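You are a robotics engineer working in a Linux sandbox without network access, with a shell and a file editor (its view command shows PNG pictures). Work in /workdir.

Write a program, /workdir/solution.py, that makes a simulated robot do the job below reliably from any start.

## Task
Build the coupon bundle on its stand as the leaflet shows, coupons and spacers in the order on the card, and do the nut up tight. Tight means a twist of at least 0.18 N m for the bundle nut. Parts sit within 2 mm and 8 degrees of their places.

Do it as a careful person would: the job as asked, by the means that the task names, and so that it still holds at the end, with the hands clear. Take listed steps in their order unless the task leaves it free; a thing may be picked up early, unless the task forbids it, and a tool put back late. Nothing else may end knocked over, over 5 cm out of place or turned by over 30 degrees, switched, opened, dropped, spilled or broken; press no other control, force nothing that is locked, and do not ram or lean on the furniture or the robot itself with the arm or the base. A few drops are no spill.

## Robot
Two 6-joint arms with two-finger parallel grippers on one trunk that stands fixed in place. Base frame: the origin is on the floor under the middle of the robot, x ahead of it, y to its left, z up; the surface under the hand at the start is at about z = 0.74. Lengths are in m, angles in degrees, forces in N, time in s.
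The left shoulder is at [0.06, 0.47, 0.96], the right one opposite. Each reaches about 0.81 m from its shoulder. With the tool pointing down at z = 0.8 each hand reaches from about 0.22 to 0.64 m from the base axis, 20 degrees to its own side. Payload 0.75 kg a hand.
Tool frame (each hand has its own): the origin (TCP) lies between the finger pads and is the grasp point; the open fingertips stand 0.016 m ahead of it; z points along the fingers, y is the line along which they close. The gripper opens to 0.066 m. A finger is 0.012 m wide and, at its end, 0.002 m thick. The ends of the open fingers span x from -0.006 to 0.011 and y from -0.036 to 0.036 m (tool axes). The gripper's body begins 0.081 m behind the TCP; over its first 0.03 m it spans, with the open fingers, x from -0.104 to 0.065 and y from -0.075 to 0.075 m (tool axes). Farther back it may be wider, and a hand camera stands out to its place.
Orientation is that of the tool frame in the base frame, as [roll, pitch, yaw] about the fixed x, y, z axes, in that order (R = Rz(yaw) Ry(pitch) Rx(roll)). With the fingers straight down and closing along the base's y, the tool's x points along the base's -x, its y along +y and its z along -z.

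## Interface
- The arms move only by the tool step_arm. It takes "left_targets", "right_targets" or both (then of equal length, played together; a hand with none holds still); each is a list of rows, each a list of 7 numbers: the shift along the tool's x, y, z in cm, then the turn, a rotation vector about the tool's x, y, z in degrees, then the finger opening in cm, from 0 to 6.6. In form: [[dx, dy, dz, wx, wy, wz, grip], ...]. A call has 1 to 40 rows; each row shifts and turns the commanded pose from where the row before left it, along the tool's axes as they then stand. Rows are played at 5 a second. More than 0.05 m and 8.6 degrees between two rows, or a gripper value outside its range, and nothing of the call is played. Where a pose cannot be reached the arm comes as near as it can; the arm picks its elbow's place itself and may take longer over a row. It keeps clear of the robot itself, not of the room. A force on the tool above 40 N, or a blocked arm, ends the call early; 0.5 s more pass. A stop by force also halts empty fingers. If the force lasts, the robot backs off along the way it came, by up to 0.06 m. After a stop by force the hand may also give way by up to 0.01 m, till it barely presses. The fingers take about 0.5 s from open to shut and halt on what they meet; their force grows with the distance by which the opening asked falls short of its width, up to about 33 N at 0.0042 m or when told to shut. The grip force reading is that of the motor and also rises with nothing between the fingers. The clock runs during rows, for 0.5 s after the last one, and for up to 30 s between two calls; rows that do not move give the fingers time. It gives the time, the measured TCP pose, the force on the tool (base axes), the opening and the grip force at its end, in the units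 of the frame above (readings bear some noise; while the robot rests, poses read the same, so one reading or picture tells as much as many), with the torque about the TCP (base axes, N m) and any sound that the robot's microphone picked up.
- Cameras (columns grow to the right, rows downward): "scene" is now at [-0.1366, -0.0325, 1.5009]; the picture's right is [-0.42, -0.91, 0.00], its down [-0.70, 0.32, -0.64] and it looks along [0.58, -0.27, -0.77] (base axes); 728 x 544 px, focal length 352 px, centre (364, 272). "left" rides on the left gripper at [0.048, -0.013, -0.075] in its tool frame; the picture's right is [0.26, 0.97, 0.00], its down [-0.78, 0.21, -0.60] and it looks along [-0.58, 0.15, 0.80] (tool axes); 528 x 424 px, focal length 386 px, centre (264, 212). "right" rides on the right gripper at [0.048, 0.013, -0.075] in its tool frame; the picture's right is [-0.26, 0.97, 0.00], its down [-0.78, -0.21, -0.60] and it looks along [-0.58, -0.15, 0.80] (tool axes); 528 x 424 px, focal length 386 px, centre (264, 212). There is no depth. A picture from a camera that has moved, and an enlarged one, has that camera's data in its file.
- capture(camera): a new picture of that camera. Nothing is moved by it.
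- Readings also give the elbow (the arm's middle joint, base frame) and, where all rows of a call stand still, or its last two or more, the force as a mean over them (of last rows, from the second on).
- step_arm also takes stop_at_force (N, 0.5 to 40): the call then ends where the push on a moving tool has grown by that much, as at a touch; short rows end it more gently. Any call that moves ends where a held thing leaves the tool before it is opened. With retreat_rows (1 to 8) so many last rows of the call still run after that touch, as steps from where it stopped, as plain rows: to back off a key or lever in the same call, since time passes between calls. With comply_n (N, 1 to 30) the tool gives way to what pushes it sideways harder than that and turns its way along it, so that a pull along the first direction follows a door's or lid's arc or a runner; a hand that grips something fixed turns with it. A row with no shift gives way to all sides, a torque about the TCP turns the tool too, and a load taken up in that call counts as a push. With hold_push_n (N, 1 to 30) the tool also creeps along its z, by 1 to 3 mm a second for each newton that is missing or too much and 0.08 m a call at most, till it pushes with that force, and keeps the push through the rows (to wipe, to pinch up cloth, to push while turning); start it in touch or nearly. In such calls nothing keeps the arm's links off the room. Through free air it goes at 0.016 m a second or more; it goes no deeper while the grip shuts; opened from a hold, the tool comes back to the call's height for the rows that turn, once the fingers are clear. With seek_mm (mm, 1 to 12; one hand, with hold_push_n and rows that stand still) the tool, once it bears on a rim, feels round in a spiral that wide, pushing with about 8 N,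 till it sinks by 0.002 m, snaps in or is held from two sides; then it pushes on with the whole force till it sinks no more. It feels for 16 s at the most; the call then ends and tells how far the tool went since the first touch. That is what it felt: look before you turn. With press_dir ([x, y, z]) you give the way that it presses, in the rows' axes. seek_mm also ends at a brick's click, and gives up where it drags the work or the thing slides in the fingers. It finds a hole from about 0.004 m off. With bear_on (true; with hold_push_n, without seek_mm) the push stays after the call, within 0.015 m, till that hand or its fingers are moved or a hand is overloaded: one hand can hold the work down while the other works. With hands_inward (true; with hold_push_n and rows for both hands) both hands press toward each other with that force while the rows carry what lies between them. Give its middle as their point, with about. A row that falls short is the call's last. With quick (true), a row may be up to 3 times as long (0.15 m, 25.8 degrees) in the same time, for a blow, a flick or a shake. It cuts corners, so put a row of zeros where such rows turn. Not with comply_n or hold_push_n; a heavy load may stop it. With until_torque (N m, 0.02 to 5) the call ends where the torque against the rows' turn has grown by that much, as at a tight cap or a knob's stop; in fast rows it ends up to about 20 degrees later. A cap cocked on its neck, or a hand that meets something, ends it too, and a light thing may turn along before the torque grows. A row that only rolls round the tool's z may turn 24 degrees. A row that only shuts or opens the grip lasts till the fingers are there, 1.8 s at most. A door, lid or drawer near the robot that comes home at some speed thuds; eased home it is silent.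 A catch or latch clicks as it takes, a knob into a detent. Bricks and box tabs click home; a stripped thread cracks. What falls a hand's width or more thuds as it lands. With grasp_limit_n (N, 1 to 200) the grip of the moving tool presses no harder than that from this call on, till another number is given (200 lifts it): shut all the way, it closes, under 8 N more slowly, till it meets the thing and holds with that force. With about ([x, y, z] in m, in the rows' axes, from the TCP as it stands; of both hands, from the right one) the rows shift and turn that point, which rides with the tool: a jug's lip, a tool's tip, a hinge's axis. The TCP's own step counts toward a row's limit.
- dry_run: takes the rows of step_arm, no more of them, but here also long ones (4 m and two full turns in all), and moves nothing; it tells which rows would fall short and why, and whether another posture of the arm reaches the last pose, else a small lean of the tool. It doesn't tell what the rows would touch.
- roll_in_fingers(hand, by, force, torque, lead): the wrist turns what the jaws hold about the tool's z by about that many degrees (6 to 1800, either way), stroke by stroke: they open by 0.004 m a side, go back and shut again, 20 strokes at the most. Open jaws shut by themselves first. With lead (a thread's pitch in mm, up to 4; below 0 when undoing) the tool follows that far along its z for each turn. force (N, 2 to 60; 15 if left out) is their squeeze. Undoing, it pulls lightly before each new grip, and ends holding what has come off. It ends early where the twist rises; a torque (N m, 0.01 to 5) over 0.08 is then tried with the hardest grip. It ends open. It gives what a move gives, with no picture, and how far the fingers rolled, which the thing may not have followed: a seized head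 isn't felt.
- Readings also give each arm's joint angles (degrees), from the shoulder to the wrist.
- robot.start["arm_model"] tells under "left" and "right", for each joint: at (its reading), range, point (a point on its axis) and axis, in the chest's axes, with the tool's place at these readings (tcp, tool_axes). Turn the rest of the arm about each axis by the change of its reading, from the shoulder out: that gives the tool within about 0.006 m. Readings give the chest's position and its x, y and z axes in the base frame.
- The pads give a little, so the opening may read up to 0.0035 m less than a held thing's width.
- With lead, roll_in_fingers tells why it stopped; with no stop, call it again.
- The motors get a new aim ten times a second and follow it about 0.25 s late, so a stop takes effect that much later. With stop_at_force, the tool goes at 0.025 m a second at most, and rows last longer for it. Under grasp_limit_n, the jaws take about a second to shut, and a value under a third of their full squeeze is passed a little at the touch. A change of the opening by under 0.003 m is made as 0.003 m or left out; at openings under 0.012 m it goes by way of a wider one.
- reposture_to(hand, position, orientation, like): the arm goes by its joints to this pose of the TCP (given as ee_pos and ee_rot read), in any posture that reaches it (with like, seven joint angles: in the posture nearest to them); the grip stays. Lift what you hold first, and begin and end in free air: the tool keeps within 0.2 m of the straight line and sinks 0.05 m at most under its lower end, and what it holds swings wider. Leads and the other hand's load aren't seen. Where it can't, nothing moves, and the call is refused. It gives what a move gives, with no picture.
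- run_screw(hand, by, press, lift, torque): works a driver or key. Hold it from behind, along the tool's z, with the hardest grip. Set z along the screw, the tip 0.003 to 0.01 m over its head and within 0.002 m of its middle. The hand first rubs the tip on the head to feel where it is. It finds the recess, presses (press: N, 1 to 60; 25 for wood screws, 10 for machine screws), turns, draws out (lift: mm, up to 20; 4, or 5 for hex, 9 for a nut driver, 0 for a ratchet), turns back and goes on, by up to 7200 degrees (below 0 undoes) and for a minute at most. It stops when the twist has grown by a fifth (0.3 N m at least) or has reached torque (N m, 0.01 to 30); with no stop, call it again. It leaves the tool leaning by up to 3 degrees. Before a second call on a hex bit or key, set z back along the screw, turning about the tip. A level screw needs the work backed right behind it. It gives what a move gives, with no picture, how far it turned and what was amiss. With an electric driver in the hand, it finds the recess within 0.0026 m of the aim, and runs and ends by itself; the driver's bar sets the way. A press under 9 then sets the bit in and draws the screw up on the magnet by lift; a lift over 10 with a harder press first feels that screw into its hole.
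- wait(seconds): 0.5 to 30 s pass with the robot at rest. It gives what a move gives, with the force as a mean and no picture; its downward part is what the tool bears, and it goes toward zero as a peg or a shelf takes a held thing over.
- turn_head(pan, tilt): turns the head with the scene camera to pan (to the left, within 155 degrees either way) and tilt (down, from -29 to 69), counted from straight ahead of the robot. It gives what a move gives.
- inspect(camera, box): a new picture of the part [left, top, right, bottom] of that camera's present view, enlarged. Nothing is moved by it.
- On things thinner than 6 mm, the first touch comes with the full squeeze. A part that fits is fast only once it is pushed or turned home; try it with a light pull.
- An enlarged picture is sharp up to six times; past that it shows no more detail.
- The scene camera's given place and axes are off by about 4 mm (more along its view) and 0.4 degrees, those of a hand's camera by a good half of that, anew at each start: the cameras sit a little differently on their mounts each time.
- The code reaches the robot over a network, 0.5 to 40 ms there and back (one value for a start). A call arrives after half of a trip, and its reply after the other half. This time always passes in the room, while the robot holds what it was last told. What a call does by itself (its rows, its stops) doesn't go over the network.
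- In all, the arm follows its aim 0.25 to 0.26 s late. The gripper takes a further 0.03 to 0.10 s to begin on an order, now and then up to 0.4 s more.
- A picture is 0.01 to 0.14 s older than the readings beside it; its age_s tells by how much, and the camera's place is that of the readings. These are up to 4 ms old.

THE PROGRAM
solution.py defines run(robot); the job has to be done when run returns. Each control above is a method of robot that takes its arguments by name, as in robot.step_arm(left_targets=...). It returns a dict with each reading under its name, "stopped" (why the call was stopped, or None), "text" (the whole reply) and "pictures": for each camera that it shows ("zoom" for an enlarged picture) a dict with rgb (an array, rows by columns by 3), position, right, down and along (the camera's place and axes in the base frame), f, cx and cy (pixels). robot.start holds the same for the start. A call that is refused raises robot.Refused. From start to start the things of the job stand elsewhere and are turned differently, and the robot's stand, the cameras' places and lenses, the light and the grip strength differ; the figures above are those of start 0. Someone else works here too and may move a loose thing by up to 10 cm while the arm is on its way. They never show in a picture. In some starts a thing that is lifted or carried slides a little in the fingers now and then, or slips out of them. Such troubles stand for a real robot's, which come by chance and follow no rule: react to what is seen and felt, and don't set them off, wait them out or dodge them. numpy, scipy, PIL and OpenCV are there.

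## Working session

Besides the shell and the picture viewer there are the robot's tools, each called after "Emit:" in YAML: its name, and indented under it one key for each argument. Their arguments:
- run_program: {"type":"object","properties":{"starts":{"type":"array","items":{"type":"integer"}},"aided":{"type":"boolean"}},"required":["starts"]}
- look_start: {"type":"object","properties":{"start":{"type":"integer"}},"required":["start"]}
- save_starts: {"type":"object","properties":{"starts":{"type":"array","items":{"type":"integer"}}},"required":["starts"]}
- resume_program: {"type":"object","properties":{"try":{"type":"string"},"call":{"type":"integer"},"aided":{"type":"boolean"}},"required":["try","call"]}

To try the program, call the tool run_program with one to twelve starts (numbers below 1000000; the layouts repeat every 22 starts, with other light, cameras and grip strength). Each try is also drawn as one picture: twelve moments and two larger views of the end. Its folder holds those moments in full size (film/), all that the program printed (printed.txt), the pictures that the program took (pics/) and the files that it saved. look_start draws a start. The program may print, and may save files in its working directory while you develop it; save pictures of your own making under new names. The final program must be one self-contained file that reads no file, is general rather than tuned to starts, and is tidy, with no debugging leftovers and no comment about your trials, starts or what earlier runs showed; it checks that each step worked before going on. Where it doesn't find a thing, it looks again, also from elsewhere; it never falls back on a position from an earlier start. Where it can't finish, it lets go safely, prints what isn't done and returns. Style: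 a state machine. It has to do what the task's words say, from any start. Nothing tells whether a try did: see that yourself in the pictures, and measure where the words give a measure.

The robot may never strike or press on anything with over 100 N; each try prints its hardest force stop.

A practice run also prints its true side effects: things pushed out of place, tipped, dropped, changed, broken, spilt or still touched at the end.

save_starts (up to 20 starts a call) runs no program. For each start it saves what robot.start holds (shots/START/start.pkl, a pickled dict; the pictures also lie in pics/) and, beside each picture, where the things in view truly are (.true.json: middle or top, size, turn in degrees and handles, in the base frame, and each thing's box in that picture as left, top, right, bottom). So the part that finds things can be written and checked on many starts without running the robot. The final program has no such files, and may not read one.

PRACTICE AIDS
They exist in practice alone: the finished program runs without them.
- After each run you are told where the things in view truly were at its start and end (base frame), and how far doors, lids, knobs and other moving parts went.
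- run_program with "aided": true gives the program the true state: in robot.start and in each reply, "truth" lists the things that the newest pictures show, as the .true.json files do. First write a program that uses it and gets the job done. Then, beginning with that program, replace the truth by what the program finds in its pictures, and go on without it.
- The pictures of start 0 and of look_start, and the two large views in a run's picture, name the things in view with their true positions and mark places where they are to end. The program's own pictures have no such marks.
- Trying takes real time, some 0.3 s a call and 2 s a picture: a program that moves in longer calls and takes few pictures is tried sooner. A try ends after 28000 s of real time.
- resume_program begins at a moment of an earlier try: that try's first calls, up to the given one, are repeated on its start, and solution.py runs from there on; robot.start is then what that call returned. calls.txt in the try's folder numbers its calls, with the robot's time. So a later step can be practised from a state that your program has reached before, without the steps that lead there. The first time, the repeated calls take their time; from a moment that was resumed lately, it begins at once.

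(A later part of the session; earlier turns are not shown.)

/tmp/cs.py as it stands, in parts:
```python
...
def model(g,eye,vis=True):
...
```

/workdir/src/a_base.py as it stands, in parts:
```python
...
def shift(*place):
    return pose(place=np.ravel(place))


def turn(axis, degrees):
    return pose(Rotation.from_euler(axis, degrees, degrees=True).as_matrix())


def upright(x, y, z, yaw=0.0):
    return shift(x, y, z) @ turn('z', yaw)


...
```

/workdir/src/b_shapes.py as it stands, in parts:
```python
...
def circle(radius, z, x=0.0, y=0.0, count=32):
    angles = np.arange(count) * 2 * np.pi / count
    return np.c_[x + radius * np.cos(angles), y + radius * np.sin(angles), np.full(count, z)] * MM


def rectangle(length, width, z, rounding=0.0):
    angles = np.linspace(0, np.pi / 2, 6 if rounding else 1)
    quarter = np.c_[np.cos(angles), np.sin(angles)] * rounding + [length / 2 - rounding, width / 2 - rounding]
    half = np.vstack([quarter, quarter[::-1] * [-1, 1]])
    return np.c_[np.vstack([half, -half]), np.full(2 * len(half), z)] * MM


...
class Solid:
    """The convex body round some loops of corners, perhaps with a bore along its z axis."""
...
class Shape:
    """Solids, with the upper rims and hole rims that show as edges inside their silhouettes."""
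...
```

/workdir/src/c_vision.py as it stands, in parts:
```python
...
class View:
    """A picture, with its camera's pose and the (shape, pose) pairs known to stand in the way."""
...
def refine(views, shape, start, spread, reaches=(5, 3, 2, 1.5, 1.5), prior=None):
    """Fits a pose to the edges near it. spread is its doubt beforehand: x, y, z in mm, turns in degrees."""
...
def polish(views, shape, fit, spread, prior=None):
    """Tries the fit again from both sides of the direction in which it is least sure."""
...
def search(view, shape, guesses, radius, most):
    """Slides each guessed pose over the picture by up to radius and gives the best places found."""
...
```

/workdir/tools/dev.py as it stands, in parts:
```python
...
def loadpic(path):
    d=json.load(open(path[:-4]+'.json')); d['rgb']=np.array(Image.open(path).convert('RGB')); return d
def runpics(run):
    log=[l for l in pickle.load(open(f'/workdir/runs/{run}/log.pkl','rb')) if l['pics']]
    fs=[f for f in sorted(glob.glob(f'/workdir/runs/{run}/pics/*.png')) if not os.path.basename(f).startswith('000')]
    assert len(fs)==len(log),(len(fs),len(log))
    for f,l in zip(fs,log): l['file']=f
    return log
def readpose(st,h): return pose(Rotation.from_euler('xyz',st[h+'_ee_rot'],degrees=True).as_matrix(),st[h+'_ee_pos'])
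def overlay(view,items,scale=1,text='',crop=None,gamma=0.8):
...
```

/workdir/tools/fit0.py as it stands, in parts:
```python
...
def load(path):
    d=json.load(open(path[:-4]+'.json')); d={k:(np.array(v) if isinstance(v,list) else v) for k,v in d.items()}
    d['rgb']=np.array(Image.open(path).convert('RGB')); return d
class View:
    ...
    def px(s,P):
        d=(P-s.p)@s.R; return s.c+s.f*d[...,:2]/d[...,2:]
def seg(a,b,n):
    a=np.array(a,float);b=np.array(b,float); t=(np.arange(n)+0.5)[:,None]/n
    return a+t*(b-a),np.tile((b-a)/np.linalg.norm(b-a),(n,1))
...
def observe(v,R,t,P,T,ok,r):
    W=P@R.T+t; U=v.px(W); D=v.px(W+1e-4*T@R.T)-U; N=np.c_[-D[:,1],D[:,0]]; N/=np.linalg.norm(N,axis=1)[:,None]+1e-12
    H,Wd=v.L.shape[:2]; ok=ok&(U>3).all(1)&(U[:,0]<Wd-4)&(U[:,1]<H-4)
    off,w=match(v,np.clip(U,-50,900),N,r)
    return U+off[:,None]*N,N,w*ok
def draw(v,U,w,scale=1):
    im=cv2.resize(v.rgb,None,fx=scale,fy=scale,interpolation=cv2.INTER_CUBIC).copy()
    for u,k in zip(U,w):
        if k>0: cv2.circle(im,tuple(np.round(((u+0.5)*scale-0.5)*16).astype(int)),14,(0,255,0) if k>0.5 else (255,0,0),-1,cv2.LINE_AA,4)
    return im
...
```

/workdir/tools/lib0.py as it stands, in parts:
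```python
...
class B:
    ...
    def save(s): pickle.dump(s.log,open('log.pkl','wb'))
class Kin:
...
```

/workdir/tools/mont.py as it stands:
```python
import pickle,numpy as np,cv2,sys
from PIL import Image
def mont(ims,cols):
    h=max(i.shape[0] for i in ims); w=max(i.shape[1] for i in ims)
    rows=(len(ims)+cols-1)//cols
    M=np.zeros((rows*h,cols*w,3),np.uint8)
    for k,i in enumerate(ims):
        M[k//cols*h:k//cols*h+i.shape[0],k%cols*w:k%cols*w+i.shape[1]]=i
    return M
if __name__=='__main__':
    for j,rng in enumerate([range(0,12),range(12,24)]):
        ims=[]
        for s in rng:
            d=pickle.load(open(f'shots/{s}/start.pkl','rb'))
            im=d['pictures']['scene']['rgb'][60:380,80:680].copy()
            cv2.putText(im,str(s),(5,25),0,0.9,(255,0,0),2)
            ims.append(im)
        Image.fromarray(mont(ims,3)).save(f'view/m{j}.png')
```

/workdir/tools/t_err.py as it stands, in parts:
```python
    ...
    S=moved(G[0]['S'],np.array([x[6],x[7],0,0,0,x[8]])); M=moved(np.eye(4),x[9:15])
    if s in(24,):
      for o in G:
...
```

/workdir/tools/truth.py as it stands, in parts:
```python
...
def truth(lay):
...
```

View /workdir/view/a.png

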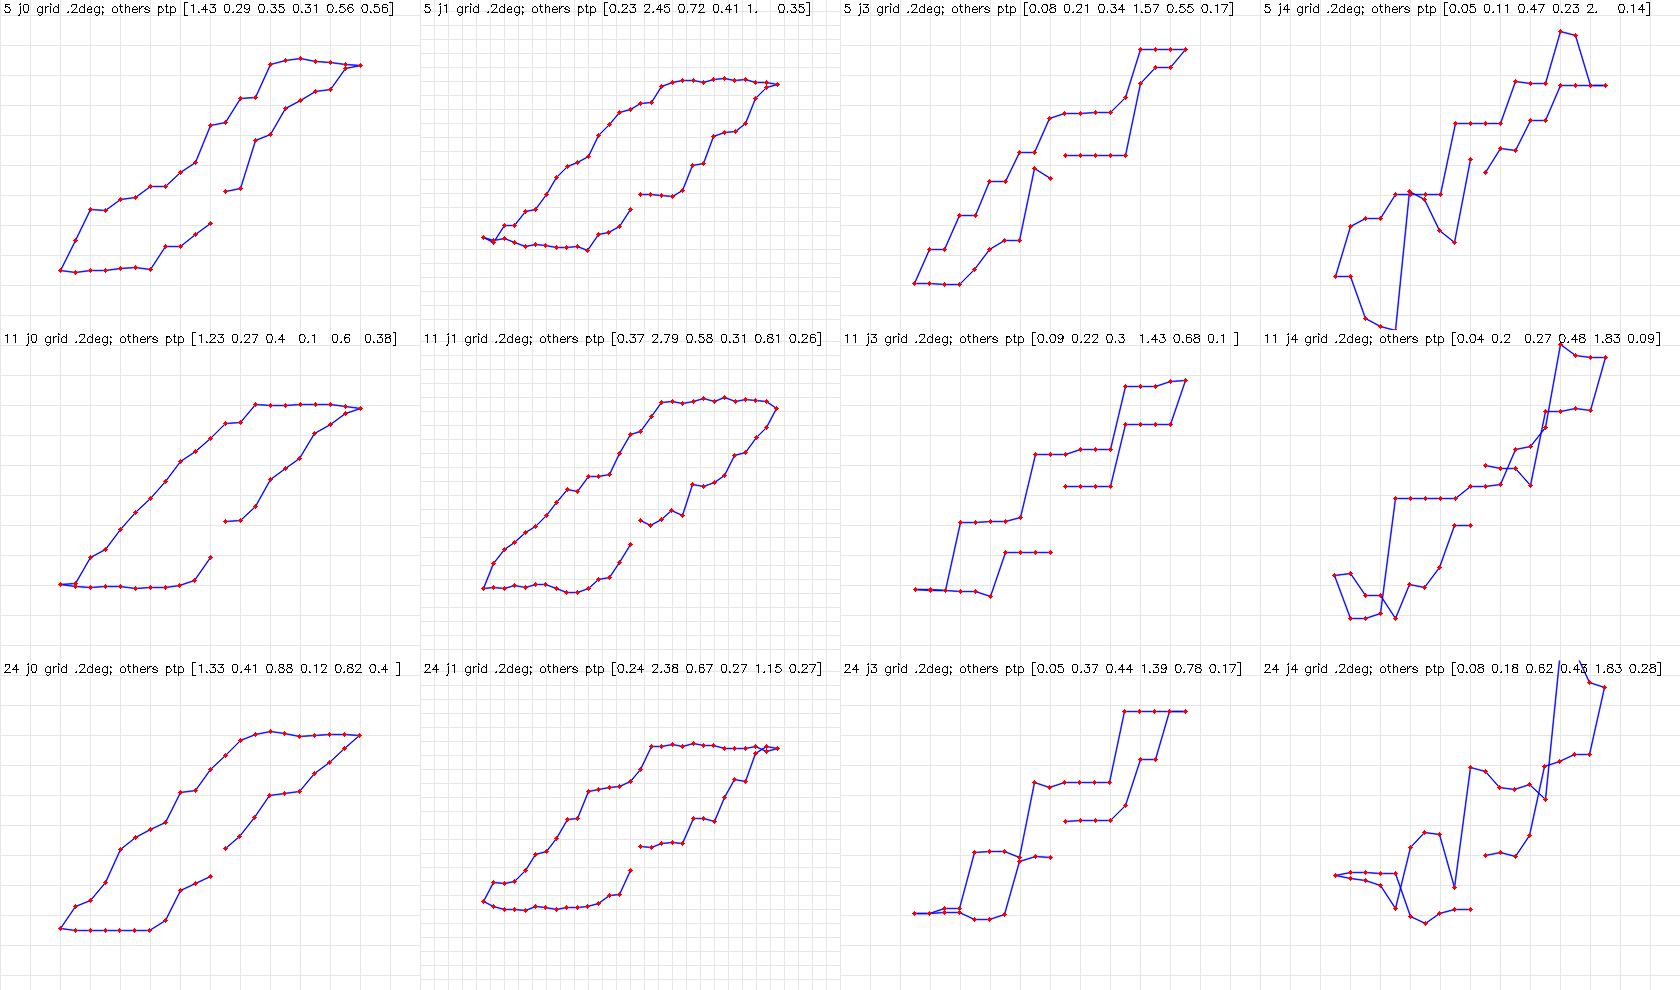

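```bash
cd /workdir; python3 - <<'EOF'
exec(open('/workdir/tools/dev.py').read())
from lib0 import Kin,qread
s=24
log=pickle.load(open(f'/workdir/runs/014_start{s}/log.pkl','rb')); T,model=pickle.load(open(f'/workdir/runs/014_start{s}/truth.pkl','rb'))
for j in(4,):
    L=[l for l in log if l['tag']==f'ramp{j}']; h=[k for k in L[0]['kw']][0][:-8]; K=Kin(model[h])
    p0=np.array(L[0]['state'][h+'_ee_pos']); c0=L[0]['cmd'][h][0]; Rr=turn('z',-63)[:3,:3]
    for l in L:
        print(l['state']['time'],Rr@(l['cmd'][h][0]-c0)*1000,(Rr@(l['state'][h+'_ee_pos']-p0)*1000).round(1),l['state'][h+'_joint angles'],l['state'][h+'_contact_force'])
EOF
python3 tools/t_stand.py 2>&1 | tail -3
```

```text
152.8 [0. 0. 0.] [0. 0. 0.] [68.1, 33.4, 0.0, 69.1, -14.5, 73.6, 71.6] [1.3, 1.1, 0.6]
153.5 [-0.343 -0.055 -0.028] [-0.1 -0.  -0.1] [68.1, 33.4, 0.0, 69.1, -14.5, 73.6, 71.6] [0.4, 1.0, 0.8]
154.2 [-0.686 -0.11  -0.055] [-0.   0.3 -0.4] [68.1, 33.4, 0.0, 69.1, -14.5, 73.6, 71.6] [1.5, 1.2, 1.2]
154.9 [-1.03  -0.165 -0.081] [-2.2  0.9 -1.8] [68.1, 33.4, 0.0, 69.4, -14.2, 73.7, 71.6] [0.3, -0.1, 0.3]
155.6 [-1.373 -0.22  -0.107] [-3.5  0.2 -1.6] [68.1, 33.4, 0.0, 69.4, -14.2, 74.2, 71.6] [-1.0, -2.2, 0.4]
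156.3 [-1.716 -0.275 -0.132] [-3.4  0.3 -1.5] [68.1, 33.4, 0.0, 69.4, -14.2, 74.2, 71.6] [-0.9, -1.2, -0.8]
157.0 [-2.06  -0.329 -0.156] [-3.2  0.3 -1.4] [68.1, 33.4, 0.0, 69.3, -14.2, 74.2, 71.6] [-0.7, -0.4, -1.6]
157.7 [-2.403 -0.383 -0.18 ] [-3.2  0.3 -1.4] [68.1, 33.4, 0.0, 69.3, -14.2, 74.2, 71.6] [-0.9, -0.9, -0.3]
158.4 [-2.747 -0.438 -0.204] [-5.1  0.4 -1.7] [68.1, 33.4, 0.0, 69.3, -14.2, 74.7, 71.6] [-1.3, -2.0, -0.6]
159.1 [-2.403 -0.383 -0.18 ] [-5.1  0.5 -1.6] [68.1, 33.4, 0.0, 69.3, -14.2, 74.7, 71.6] [-1.4, -3.9, -0.7]
159.8 [-2.06  -0.329 -0.156] [-3.8  0.3  0.5] [68.1, 33.4, 0.0, 68.8, -14.2, 74.9, 71.6] [-1.4, -3.6, -0.6]
160.5 [-1.716 -0.275 -0.132] [-3.8  0.3  0.6] [68.1, 33.4, 0.0, 68.8, -14.2, 75.0, 71.6] [0.1, -1.9, -0.4]
161.2 [-1.373 -0.22  -0.107] [-1.3  0.9 -0.9] [68.1, 33.5, 0.0, 69.1, -14.2, 74.0, 71.5] [0.1, 0.2, 0.1]
161.9 [-1.03  -0.165 -0.081] [-1.7  0.8 -0.9] [68.1, 33.5, 0.0, 69.1, -14.2, 74.1, 71.5] [-0.2, -1.1, -0.2]
162.6 [-0.686 -0.11  -0.055] [-1.8  0.7 -0.9] [68.1, 33.5, 0.0, 69.1, -14.2, 74.1, 71.5] [-1.3, -1.5, 0.2]
163.3 [-0.343 -0.055 -0.028] [-1.8  0.8 -0.9] [68.1, 33.5, 0.0, 69.0, -14.2, 74.1, 71.5] [-0.5, -2.4, 0.4]
164.0 [0. 0. 0.] [-1.9  0.9 -0.1] [68.1, 33.5, 0.0, 68.9, -14.2, 74.3, 71.5] [-1.6, -3.2, -0.9]
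164.8 [0.343 0.055 0.028] [-1.8  1.   0. ] [68.1, 33.5, 0.0, 68.9, -14.2, 74.3, 71.5] [-0.2, -3.1, -0.6]
165.6 [0.686 0.111 0.057] [ 0.3  1.1 -0.9] [68.1, 33.5, 0.0, 69.0, -14.2, 73.5, 71.5] [-0.2, 0.9, 0.0]
166.3 [1.029 0.166 0.086] [-0.7  0.9 -0.8] [68.1, 33.5, 0.0, 69.0, -14.2, 73.8, 71.5] [-1.8, -2.6, -0.8]
167.0 [1.372 0.222 0.116] [-0.7  0.9 -0.7] [68.1, 33.5, 0.0, 69.0, -14.2, 73.8, 71.5] [-1.5, -1.9, 0.1]
167.7 [1.715 0.278 0.147] [ 0.3  1.4 -0.2] [68.1, 33.5, 0.0, 68.9, -14.2, 73.6, 71.5] [-0.4, 0.1, 0.3]
168.4 [2.057 0.334 0.178] [ 1.2  1.3 -0.4] [68.1, 33.5, 0.0, 68.9, -14.2, 73.4, 71.5] [-0.2, -0.8, 0.4]
169.1 [2.4   0.39  0.209] [ 0.8  1.2 -0.4] [68.1, 33.5, 0.0, 68.9, -14.2, 73.5, 71.5] [-1.2, -3.0, -0.7]
169.8 [2.742 0.446 0.242] [ 1.   1.2 -0.3] [68.1, 33.5, 0.0, 68.9, -14.2, 73.5, 71.5] [-1.9, -1.9, -1.0]
170.5 [3.085 0.503 0.274] [ 1.1  1.2 -0.3] [68.1, 33.5, 0.0, 68.8, -14.2, 73.5, 71.5] [-0.2, -2.2, -0.6]
171.2 [3.427 0.56  0.308] [ 1.1  1.2 -0.2] [68.1, 33.5, 0.0, 68.8, -14.2, 73.5, 71.5] [-1.4, -1.0, -0.7]
171.9 [3.085 0.503 0.274] [ 1.2  1.2 -0.2] [68.1, 33.5, 0.0, 68.8, -14.2, 73.5, 71.5] [-0.4, -1.0, 0.2]
172.6 [2.742 0.446 0.242] [ 1.2  1.2 -0.2] [68.1, 33.5, 0.0, 68.8, -14.2, 73.5, 71.5] [-0.6, -1.4, 0.8]
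173.3 [2.4   0.39  0.209] [ 1.2  1.3 -0.2] [68.1, 33.5, 0.0, 68.8, -14.2, 73.5, 71.5] [0.0, 0.8, 0.3]
174.0 [2.057 0.334 0.178] [ 1.2  1.3 -0.2] [68.1, 33.5, 0.0, 68.8, -14.2, 73.5, 71.5] [0.3, 0.1, 0.6]
174.7 [1.715 0.278 0.147] [ 1.7  1.3 -0.3] [68.1, 33.5, 0.0, 68.8, -14.2, 73.3, 71.5] [0.1, 0.8, 0.5]
175.4 [1.372 0.222 0.116] [ 1.7  1.3 -0.6] [68.1, 33.5, 0.0, 68.9, -14.2, 73.2, 71.5] [0.3, 1.1, 1.5]
176.1 [1.029 0.166 0.086] [ 1.2  1.3 -0.7] [68.1, 33.5, 0.0, 68.9, -14.2, 73.3, 71.5] [0.6, 1.2, 0.5]
176.8 [0.686 0.111 0.057] [ 1.2  1.3 -0.8] [68.1, 33.5, 0.0, 68.9, -14.2, 73.3, 71.5] [0.5, 0.9, 0.3]
177.6 [0.343 0.055 0.028] [ 1.2  1.3 -0.8] [68.1, 33.5, 0.0, 68.9, -14.2, 73.3, 71.5] [-0.5, 0.3, 1.0]
    T,model=pickle.load(open(f'/workdir/runs/014_start{s}/truth.pkl','rb')); t=[t for t in T if t['name']=='coupon stand'][0]
                        ~~~~^^^^^^^^^^^^^^^^^^^^^^^^^^^^^^^^^^^^^^^^^^^^^^
FileNotFoundError: [Errno 2] No such file or directory: '/workdir/runs/014_start29/truth.pkl'
```

```bash
cd /workdir; cat > tools/t_stand.py <<'EOF'
exec(open('/workdir/tools/dev.py').read())
G0=dict(rx=20.27,ry=15.9,rr=2.5,rz=100.2,rt=102.1,sr=3.5,sz=100.2,tr=3.0,tz=114.4,top=116,a=85,b=56.6,ch=0.5,z0=0)
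def mk(g):
    def rod(x): return Solid(circle(g['rr'],16,x,g['ry']),circle(g['rr'],g['rz'],x,g['ry']),circle(0.7,g['rt'],x,g['ry']))
    a,b,c=g['a'],g['b'],g['ch']
    return Shape([Solid(rectangle(a,b,g['z0']),rectangle(a,b,16-c),rectangle(a-2*c,b-2*c,16)),Solid(circle(g['sr'],16),circle(g['sr'],g['sz'])),Solid(circle(g['tr'],99),circle(g['tr'],g['tz']),circle(2,g['top'])),rod(g['rx']),rod(-g['rx'])],2.0,rims=[rectangle(a,b,16-c)],holes=[circle(2,g['top'])])
STAND=mk(G0)
def finger(s,w): 
    c=np.array([(4.6,0,16),(4.6,1.5,16),(-4.6,0,16),(-4.6,1.5,16),(30,4,-45),(30,26,-45),(-20,4,-45),(-20,26,-45)],float)*MM; c[:,1]=s*(c[:,1]+w/2); return Solid(c)
out={};V=[]
for s in(5,11,24):
    T,model=pickle.load(open(f'/workdir/runs/014_start{s}/truth.pkl','rb')); t=[t for t in T if t['name']=='coupon stand'][0]
    S=upright(*t['centre'][:2],TABLE,t['yaw']); ims=[]; out[s]=[]
    for l in runpics(f'014_start{s}'):
        if l['tag']!='stand': continue
        h=l['kw']['camera']; tool=readpose(l['state'],h); t0=time.time()
        v=View(loadpic(l['file']),None,[(Shape([finger(1,.064),finger(-1,.064)],1),tool)])
        G=[S@shift(0,0,dz)@turn('z',a) for dz in(-.008,0,.008) for a in(-6,-2,2,6)]
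        F=[refine([v],STAND,g,[10,10,10,3,3,5],(14,10,7,5,3,2,1.5,1.5)) for g in search(v,STAND,G,0.03,4)]
        f=polish([v],STAND,max(F,key=lambda f:f.score),[10,10,10,3,3,5]); V.append((v,f))
        ims.append(overlay(v,[(STAND,f.pose)],0.7,f'{f.score:.2f}')); out[s].append(dict(h=h,state=l['state'],cam=v.camera,fit=f.pose,cov=f.covariance,score=f.score,S=S,model=model[h],cmd=l['cmd'][h]))
    print(s,np.round([o['score'] for o in out[s]],2))
pickle.dump(out,open('/workdir/view/standviews.pkl','wb'))
if len(sys.argv)>1:
  W=[(v,f) for v,f in V if f.score>0.55][::2]
  def sc(g):
    sh=mk(g); return np.mean([refine([v],sh,f.pose,[10,10,10,3,3,5],(2,1.5,1.5)).score for v,f in W])
  for k,st in dict(a=.3,b=.3,ch=.3,z0=.6,ry=.1,rr=.05,rz=.4,sr=.05,sz=.4,top=.4).items():
    print(k,G0[k],st,np.round([sc({**G0,k:G0[k]+i*st}) for i in(-3,-2,-1,0,1,2,3)],3))
EOF
python3 tools/t_stand.py 1; sed -i 's/if s in(24,):/if s in(0,):/; s/>0.56/>0.55/' tools/t_err.py; python3 tools/t_err.py
```

```text
5 [0.69 0.69 0.72 0.71 0.62 0.7  0.76 0.77 0.71 0.71 0.69 0.71 0.71 0.71 0.77 0.68 0.57 0.7  0.72 0.72]
11 [0.76 0.77 0.79 0.81 0.77 0.49 0.34 0.45 0.71 0.54 0.57 0.48 0.74 0.8  0.67 0.72 0.47 0.59 0.77 0.74]
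24 [0.72 0.67 0.71 0.68 0.8  0.76 0.74 0.78 0.74 0.78 0.72 0.7  0.78 0.7  0.74 0.7  0.73 0.54 0.71 0.72]
a 85 0.3 [0.707 0.714 0.726 0.727 0.714 0.696 0.677]
b 56.6 0.3 [0.665 0.688 0.715 0.727 0.708 0.682 0.652]
ch 0.5 0.3 [0.657 0.68  0.713 0.727 0.729 0.72  0.704]
z0 0 0.6 [0.708 0.713 0.723 0.727 0.717 0.704 0.697]
ry 15.9 0.1 [0.661 0.692 0.716 0.727 0.725 0.707 0.681]
rr 2.5 0.05 [0.663 0.692 0.715 0.727 0.724 0.705 0.675]
rz 100.2 0.4 [0.704 0.703 0.71  0.727 0.713 0.691 0.686]
sr 3.5 0.05 [0.698 0.712 0.723 0.727 0.723 0.71  0.691]
sz 100.2 0.4 [0.7   0.723 0.725 0.727 0.726 0.724 0.722]
top 116 0.4 [0.687 0.687 0.707 0.727 0.701 0.679 0.672]
5 left offs [ 0.583 -0.096  0.331 -0.733 -1.113  2.503] mount [ 3.428  1.358 -7.203] [-0.048  0.19   0.   ] rms [0.413 0.426 0.893 0.154 0.215 0.077]
11 right offs [ 0.367 -0.236  1.643  2.176 -4.185  3.225] mount [ 2.376 -1.311 -5.7  ] [-0.056  0.445  0.   ] rms [0.94  0.948 2.022 0.37  0.603 0.244]
24 right offs [-0.507  0.187 -0.253  0.919  0.942  0.392] mount [ 2.644  1.497 -5.045] [-0.053  0.324  0.   ] rms [0.414 0.415 0.54  0.197 0.184 0.093]
```

```bash
cd /workdir; cat > tools/cal_finger.py <<'EOF'
import sys,pickle,glob; sys.path.insert(0,'/workdir/tools')
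from fit0 import *; from mont import mont
def Rof(r): return Rot.from_euler('xyz',r,degrees=True).as_matrix()
def toolview(pic,st,h):
    v=View(pic); R=Rof(st[h+'_ee_rot']); p=np.array(st[h+'_ee_pos']); v.R=R.T@v.R; v.p=R.T@(v.p-p); v.w=st[h+'_gripper_width']; return v
views=[];group=[];names=[]
for s in(5,11,24,29):
    log=[l for l in pickle.load(open(f'/workdir/runs/013_start{s}/log.pkl','rb')) if l['pics']]; fs=sorted(glob.glob(f'/workdir/runs/013_start{s}/pics/*.png'))[3:]
    for f,l in zip(fs,log):
        if l['tag']=='finger': views.append(toolview(load(f),l['state'],l['kw']['camera'])); group.append(len(names))
    names.append(s)
n0=len(views)
for s in range(0,22):
    st=pickle.load(open(f'/workdir/shots/{s}/start.pkl','rb'))
    for h in('left','right'):
        views.append(toolview({k:np.array(x) if isinstance(x,list) else x for k,x in st['pictures'][h].items()},st,h)); group.append(len(names)); names.append((s,h[0]))
g=dict(xa=4.6,xb=-4.6,yi=0.6,yo=2.0,dx=11,dy=15,cx=-14,cy=2.7,z=16,k=0.)
def model(g,w):
    E=[]
    for s in(-1,1):
        f=lambda x,y,z:np.array([x*1e-3,s*(y*1e-3+w/2+g['k']*(w-0.066)*0.01),z*1e-3])
        A,A2,B=f(g['xa'],g['yi'],g['z']),f(g['xa'],g['yo'],g['z']),f(g['xb'],g['yi'],g['z'])
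        E+=[seg(A,B,12),seg(A,A2,3),seg(A2,f(g['dx'],g['dy'],-15),30),seg(B,f(g['cx'],g['cy'],-15),30)]
    return np.vstack([e[0] for e in E]),np.vstack([e[1] for e in E])
X=np.zeros((len(names),6)); X[:,2]=4
def rt(x): return Rot.from_rotvec(np.radians(x[3:])).as_matrix(),x[:3]*1e-3
def cam(v,x,P): R,t=rt(x); return (P-v.p)@R.T+v.p+t
free=[]
for r in(16,12,8,5,3,2,1.5,1.5):
    obs=[]
    for v,k in zip(views,group):
        P,T=model(g,v.w); obs.append(observe(v,np.eye(3),0,cam(v,X[k],P),T,np.ones(len(P),bool),r))
    free=['xa','xb','yi','yo','dx','dy','cx','cy','k'] if r<=12 else []
    def res(x):
        gg={**g,**dict(zip(free,x))}; Y=x[len(free):].reshape(-1,6); M={w:model(gg,w)[0] for w in set(v.w for v in views)}
        return np.concatenate([((v.px(cam(v,Y[k],M[v.w]))-U)*N).sum(1)*w for v,k,(U,N,w) in zip(views,group,obs)]+[(Y/[5,5,9,.4,.4,.4]).ravel()*0.3])
    from scipy.sparse import lil_matrix
    S=lil_matrix((150*len(views)+X.size,len(free)+X.size))
    for i,k in enumerate(group): S[150*i:150*i+150,:len(free)]=1; S[150*i:150*i+150,len(free)+6*k:len(free)+6*k+6]=1
    for i in range(X.size): S[150*len(views)+i,len(free)+i]=1
    f=least_squares(res,np.r_[[g[k] for k in free],X.ravel()],loss='soft_l1',f_scale=max(0.3,r/6),jac_sparsity=S,max_nfev=15,x_scale='jac')
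    g.update(zip(free,f.x)); X=f.x[len(free):].reshape(-1,6)
print(np.median(abs(f.fun)),{k:round(float(v),2) for k,v in g.items()})
print(X[:4].round(2)); 
for i,h in enumerate('lr'): print(h,'mean',X[4+i::2].mean(0),'std',X[4+i::2].std(0))
ims=[draw(v,v.px(cam(v,X[k],model(g,v.w)[0])),o[2])[40:300] for v,k,o in zip(views,group,obs)]
Image.fromarray(mont(ims[:4]+ims[4:8:3]+ims[16:22],3)).save('/workdir/view/a.png')
EOF
time python3 tools/cal_finger.py
```

```text
0.1081362747808311 {'xa': -13.97, 'xb': -29.47, 'yi': 18.48, 'yo': 21.1, 'dx': -7.96, 'dy': 35.27, 'cx': -40.41, 'cy': 21.48, 'z': 16.0, 'k': 28.05}
[[ -2.79   5.51  56.96   0.18  -0.1    0.42]
 [ -2.35  -7.24  44.26  -0.46  -0.02  -0.55]
 [ -2.16 -10.01  54.26  -0.43  -0.16  -0.16]
 [  0.28   9.11  51.36  -0.02   0.04   0.15]]
l mean [-1.2277  8.8812 47.5334  0.5288  1.1824  0.4653] std [4.9211 5.713  6.1027 1.9627 3.1222 1.5259]
r mean [-3.0365 -8.6369 48.5117 -0.5545  1.7151 -0.342 ] std [5.0778 6.8848 7.7084 2.4048 3.8495 1.8519]
real	0m11.201s
user	0m10.834s
sys	0m0.351s
```

View /workdir/view/a.png

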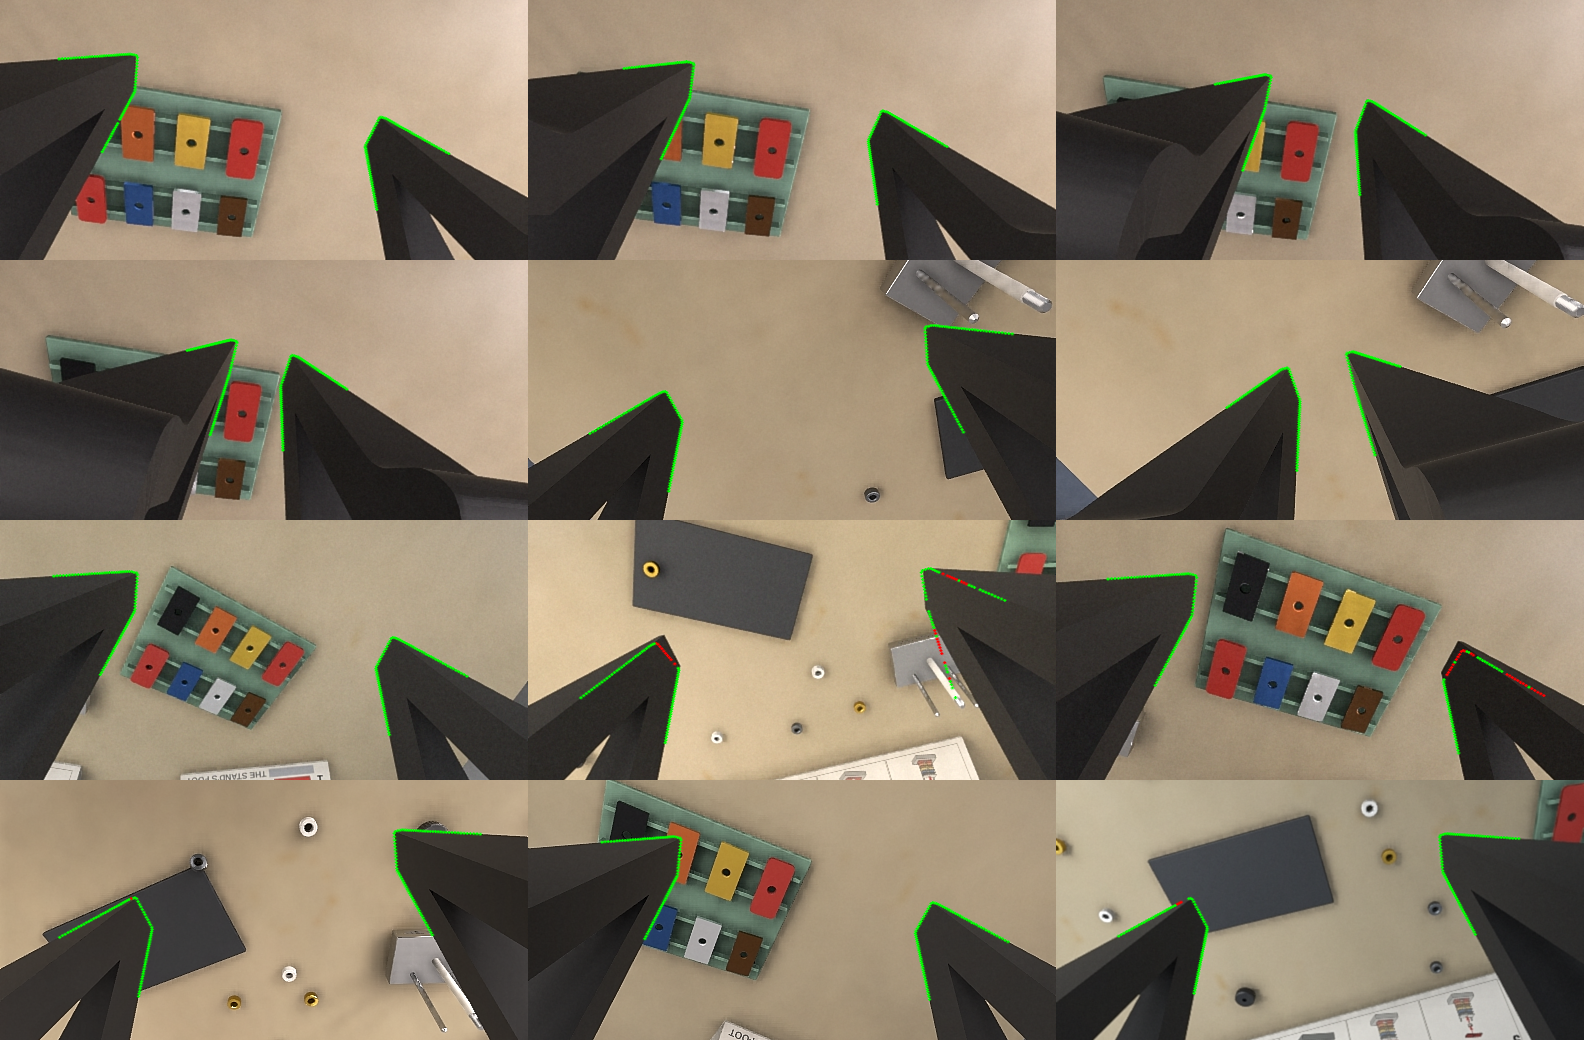

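```bash
cd /workdir; ls; ls src tools; wc -l src/* tools/*; cat src/a_base.py src/b_shapes.py
```

```text
pics
runs
shots
solution.py
src
start0
tools
view
src:
a_base.py
b_shapes.py
c_vision.py

tools:
cal_finger.py
cal_stand.py
camerr.py
dev.py
e1.py
e2.py
e3.py
e4.py
e5.py
e6.py
e7.py
e8.py
e9.py
fit0.py
layouts.py
lib0.py
m.py
mont.py
plot.py
t_err.py
t_ramp.py
t_stand.py
t_v.py
tab.py
truth.py
   66 src/a_base.py
   79 src/b_shapes.py
  160 src/c_vision.py
   47 tools/cal_finger.py
   40 tools/cal_stand.py
   29 tools/camerr.py
   29 tools/dev.py
   27 tools/e1.py
   29 tools/e2.py
   27 tools/e3.py
   30 tools/e4.py
   30 tools/e5.py
   33 tools/e6.py
   16 tools/e7.py
   40 tools/e8.py
   34 tools/e9.py
   79 tools/fit0.py
   21 tools/layouts.py
   92 tools/lib0.py
    7 tools/m.py
   18 tools/mont.py
   19 tools/plot.py
   23 tools/t_err.py
   16 tools/t_ramp.py
   29 tools/t_stand.py
    8 tools/t_v.py
   12 tools/tab.py
   16 tools/truth.py
 1056 total
"""Builds the coupon bundle on its stand in the order on the card and tightens the nut."""

import itertools

import cv2
import numpy as np
from numpy.linalg import inv, norm
from scipy.spatial import ConvexHull
from scipy.spatial.transform import Rotation

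MM = 0.001
TABLE = 0.74
UP = np.array([0.0, 0.0, 1.0])


# ---------------------------------------------------------------- poses (4 x 4 matrices)

def pose(rotation=np.eye(3), place=(0, 0, 0)):
    result = np.eye(4)
    result[:3, :3], result[:3, 3] = rotation, place
    return result


def shift(*place):
    return pose(place=np.ravel(place))


def turn(axis, degrees):
    return pose(Rotation.from_euler(axis, degrees, degrees=True).as_matrix())


def upright(x, y, z, yaw=0.0):
    return shift(x, y, z) @ turn('z', yaw)


def apply(frame, points):
    return np.asarray(points) @ frame[:3, :3].T + frame[:3, 3]


def yaw_of(frame):
    return np.degrees(np.arctan2(frame[1, 0], frame[0, 0]))


def tilt_of(frame):
    return np.degrees(np.arccos(np.clip(frame[2, 2], -1, 1)))


def wrap(degrees, period=360):
    return (degrees + period / 2) % period - period / 2


def difference(goal, start):
    """The shift and the rotation vector that lead from one pose to the other, in outer axes."""
    rotation = Rotation.from_matrix(goal[:3, :3] @ start[:3, :3].T)
    return np.r_[goal[:3, 3] - start[:3, 3], rotation.as_rotvec()]


def moved(start, step):
    """The reverse of difference."""
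    return pose(Rotation.from_rotvec(step[3:]).as_matrix() @ start[:3, :3], start[:3, 3] + step[:3])


def apart(first, second):
    """The level distance between two poses."""
    return norm(first[:2, 3] - second[:2, 3])


# ---------------------------------------------------------------- shapes (given in mm)

def circle(radius, z, x=0.0, y=0.0, count=32):
    angles = np.arange(count) * 2 * np.pi / count
    return np.c_[x + radius * np.cos(angles), y + radius * np.sin(angles), np.full(count, z)] * MM


def rectangle(length, width, z, rounding=0.0):
    angles = np.linspace(0, np.pi / 2, 6 if rounding else 1)
    quarter = np.c_[np.cos(angles), np.sin(angles)] * rounding + [length / 2 - rounding, width / 2 - rounding]
    half = np.vstack([quarter, quarter[::-1] * [-1, 1]])
    return np.c_[np.vstack([half, -half]), np.full(2 * len(half), z)] * MM


def along(corners, eye, spacing):
    """Points on a loop, spaced as the eye sees it and closer in bends, and its direction at each."""
    sides = np.roll(corners, -1, axis=0) - corners
    rays = (corners - eye) / norm(corners - eye, axis=1)[:, None]
    shares = norm(np.cross(sides, rays), axis=1) / spacing + 0.7
    ends = np.cumsum(shares)
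    at = np.arange(0.5, ends[-1])
    side = np.searchsorted(ends, at)
    points = corners[side] + sides[side] * (1 - (ends[side] - at) / shares[side])[:, None]
    return points, sides[side] / norm(sides[side], axis=1)[:, None]


class Solid:
    """The convex body round some loops of corners, perhaps with a bore along its z axis."""

    def __init__(self, *loops, bore=0.0):
        self.corners = np.vstack(loops)
        self.faces = np.unique(ConvexHull(self.corners).equations.round(7), axis=0)
        self.bore = bore * MM

    def hides(self, points, eye, margin):
        rays = eye - points
        rate = rays @ self.faces[:, :3].T + 1e-12
        crossing = (margin - points @ self.faces[:, :3].T - self.faces[:, 3]) / rate
        enter = np.where(rate < 0, crossing, 0).max(1).clip(0, None)
        leave = np.where(rate > 0, crossing, 1).min(1).clip(None, 1)
        widest = np.maximum(*(norm((points + at[:, None] * rays)[:, :2], axis=1) for at in (enter, leave)))
        return (enter < leave) & (widest > self.bore - margin)

    def distance(self, points):
        return (points @ self.faces[:, :3].T + self.faces[:, 3]).max(1)

    def silhouette(self, eye):
        rays = self.corners - eye
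        flat = rays @ np.linalg.svd(rays.mean(0)[None])[2].T
        return self.corners[cv2.convexHull((1000 * flat[:, 1:] / flat[:, :1]).astype(np.float32), returnPoints=False)[:, 0]]


class Shape:
    """Solids, with the upper rims and hole rims that show as edges inside their silhouettes."""

    def __init__(self, solids, spacing, rims=(), holes=()):
        self.solids, self.spacing, self.rims, self.holes = solids, spacing * MM, list(rims), list(holes)
        self.corners = np.vstack([solid.corners for solid in solids])
        self.height = self.corners[:, 2].max()
        self.radius = norm(self.corners[:, :2], axis=1).max()

    def hides(self, points, eye, margin):
        return np.any([solid.hides(points, eye, margin) for solid in self.solids], axis=0)

    def distance(self, points):
        return np.min([solid.distance(points) for solid in self.solids], axis=0)

    def edges(self, eye):
        """Points on the edges that the eye sees, and the edges' directions."""
        lines = [along(loop, eye, self.spacing) for loop in [s.silhouette(eye) for s in self.solids] + self.holes]
        for loop in self.rims:
            points, directions = along(loop, eye, self.spacing)
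            near = (np.cross(directions, UP) * (eye - points)).sum(1) > 0.2 * norm(eye - points, axis=1)
            lines.append((points[near], directions[near]))
        points, directions = (np.vstack(column) for column in zip(*lines))
        seen = ~self.hides(points, eye, -0.1 * MM)
        return points[seen], directions[seen]
```

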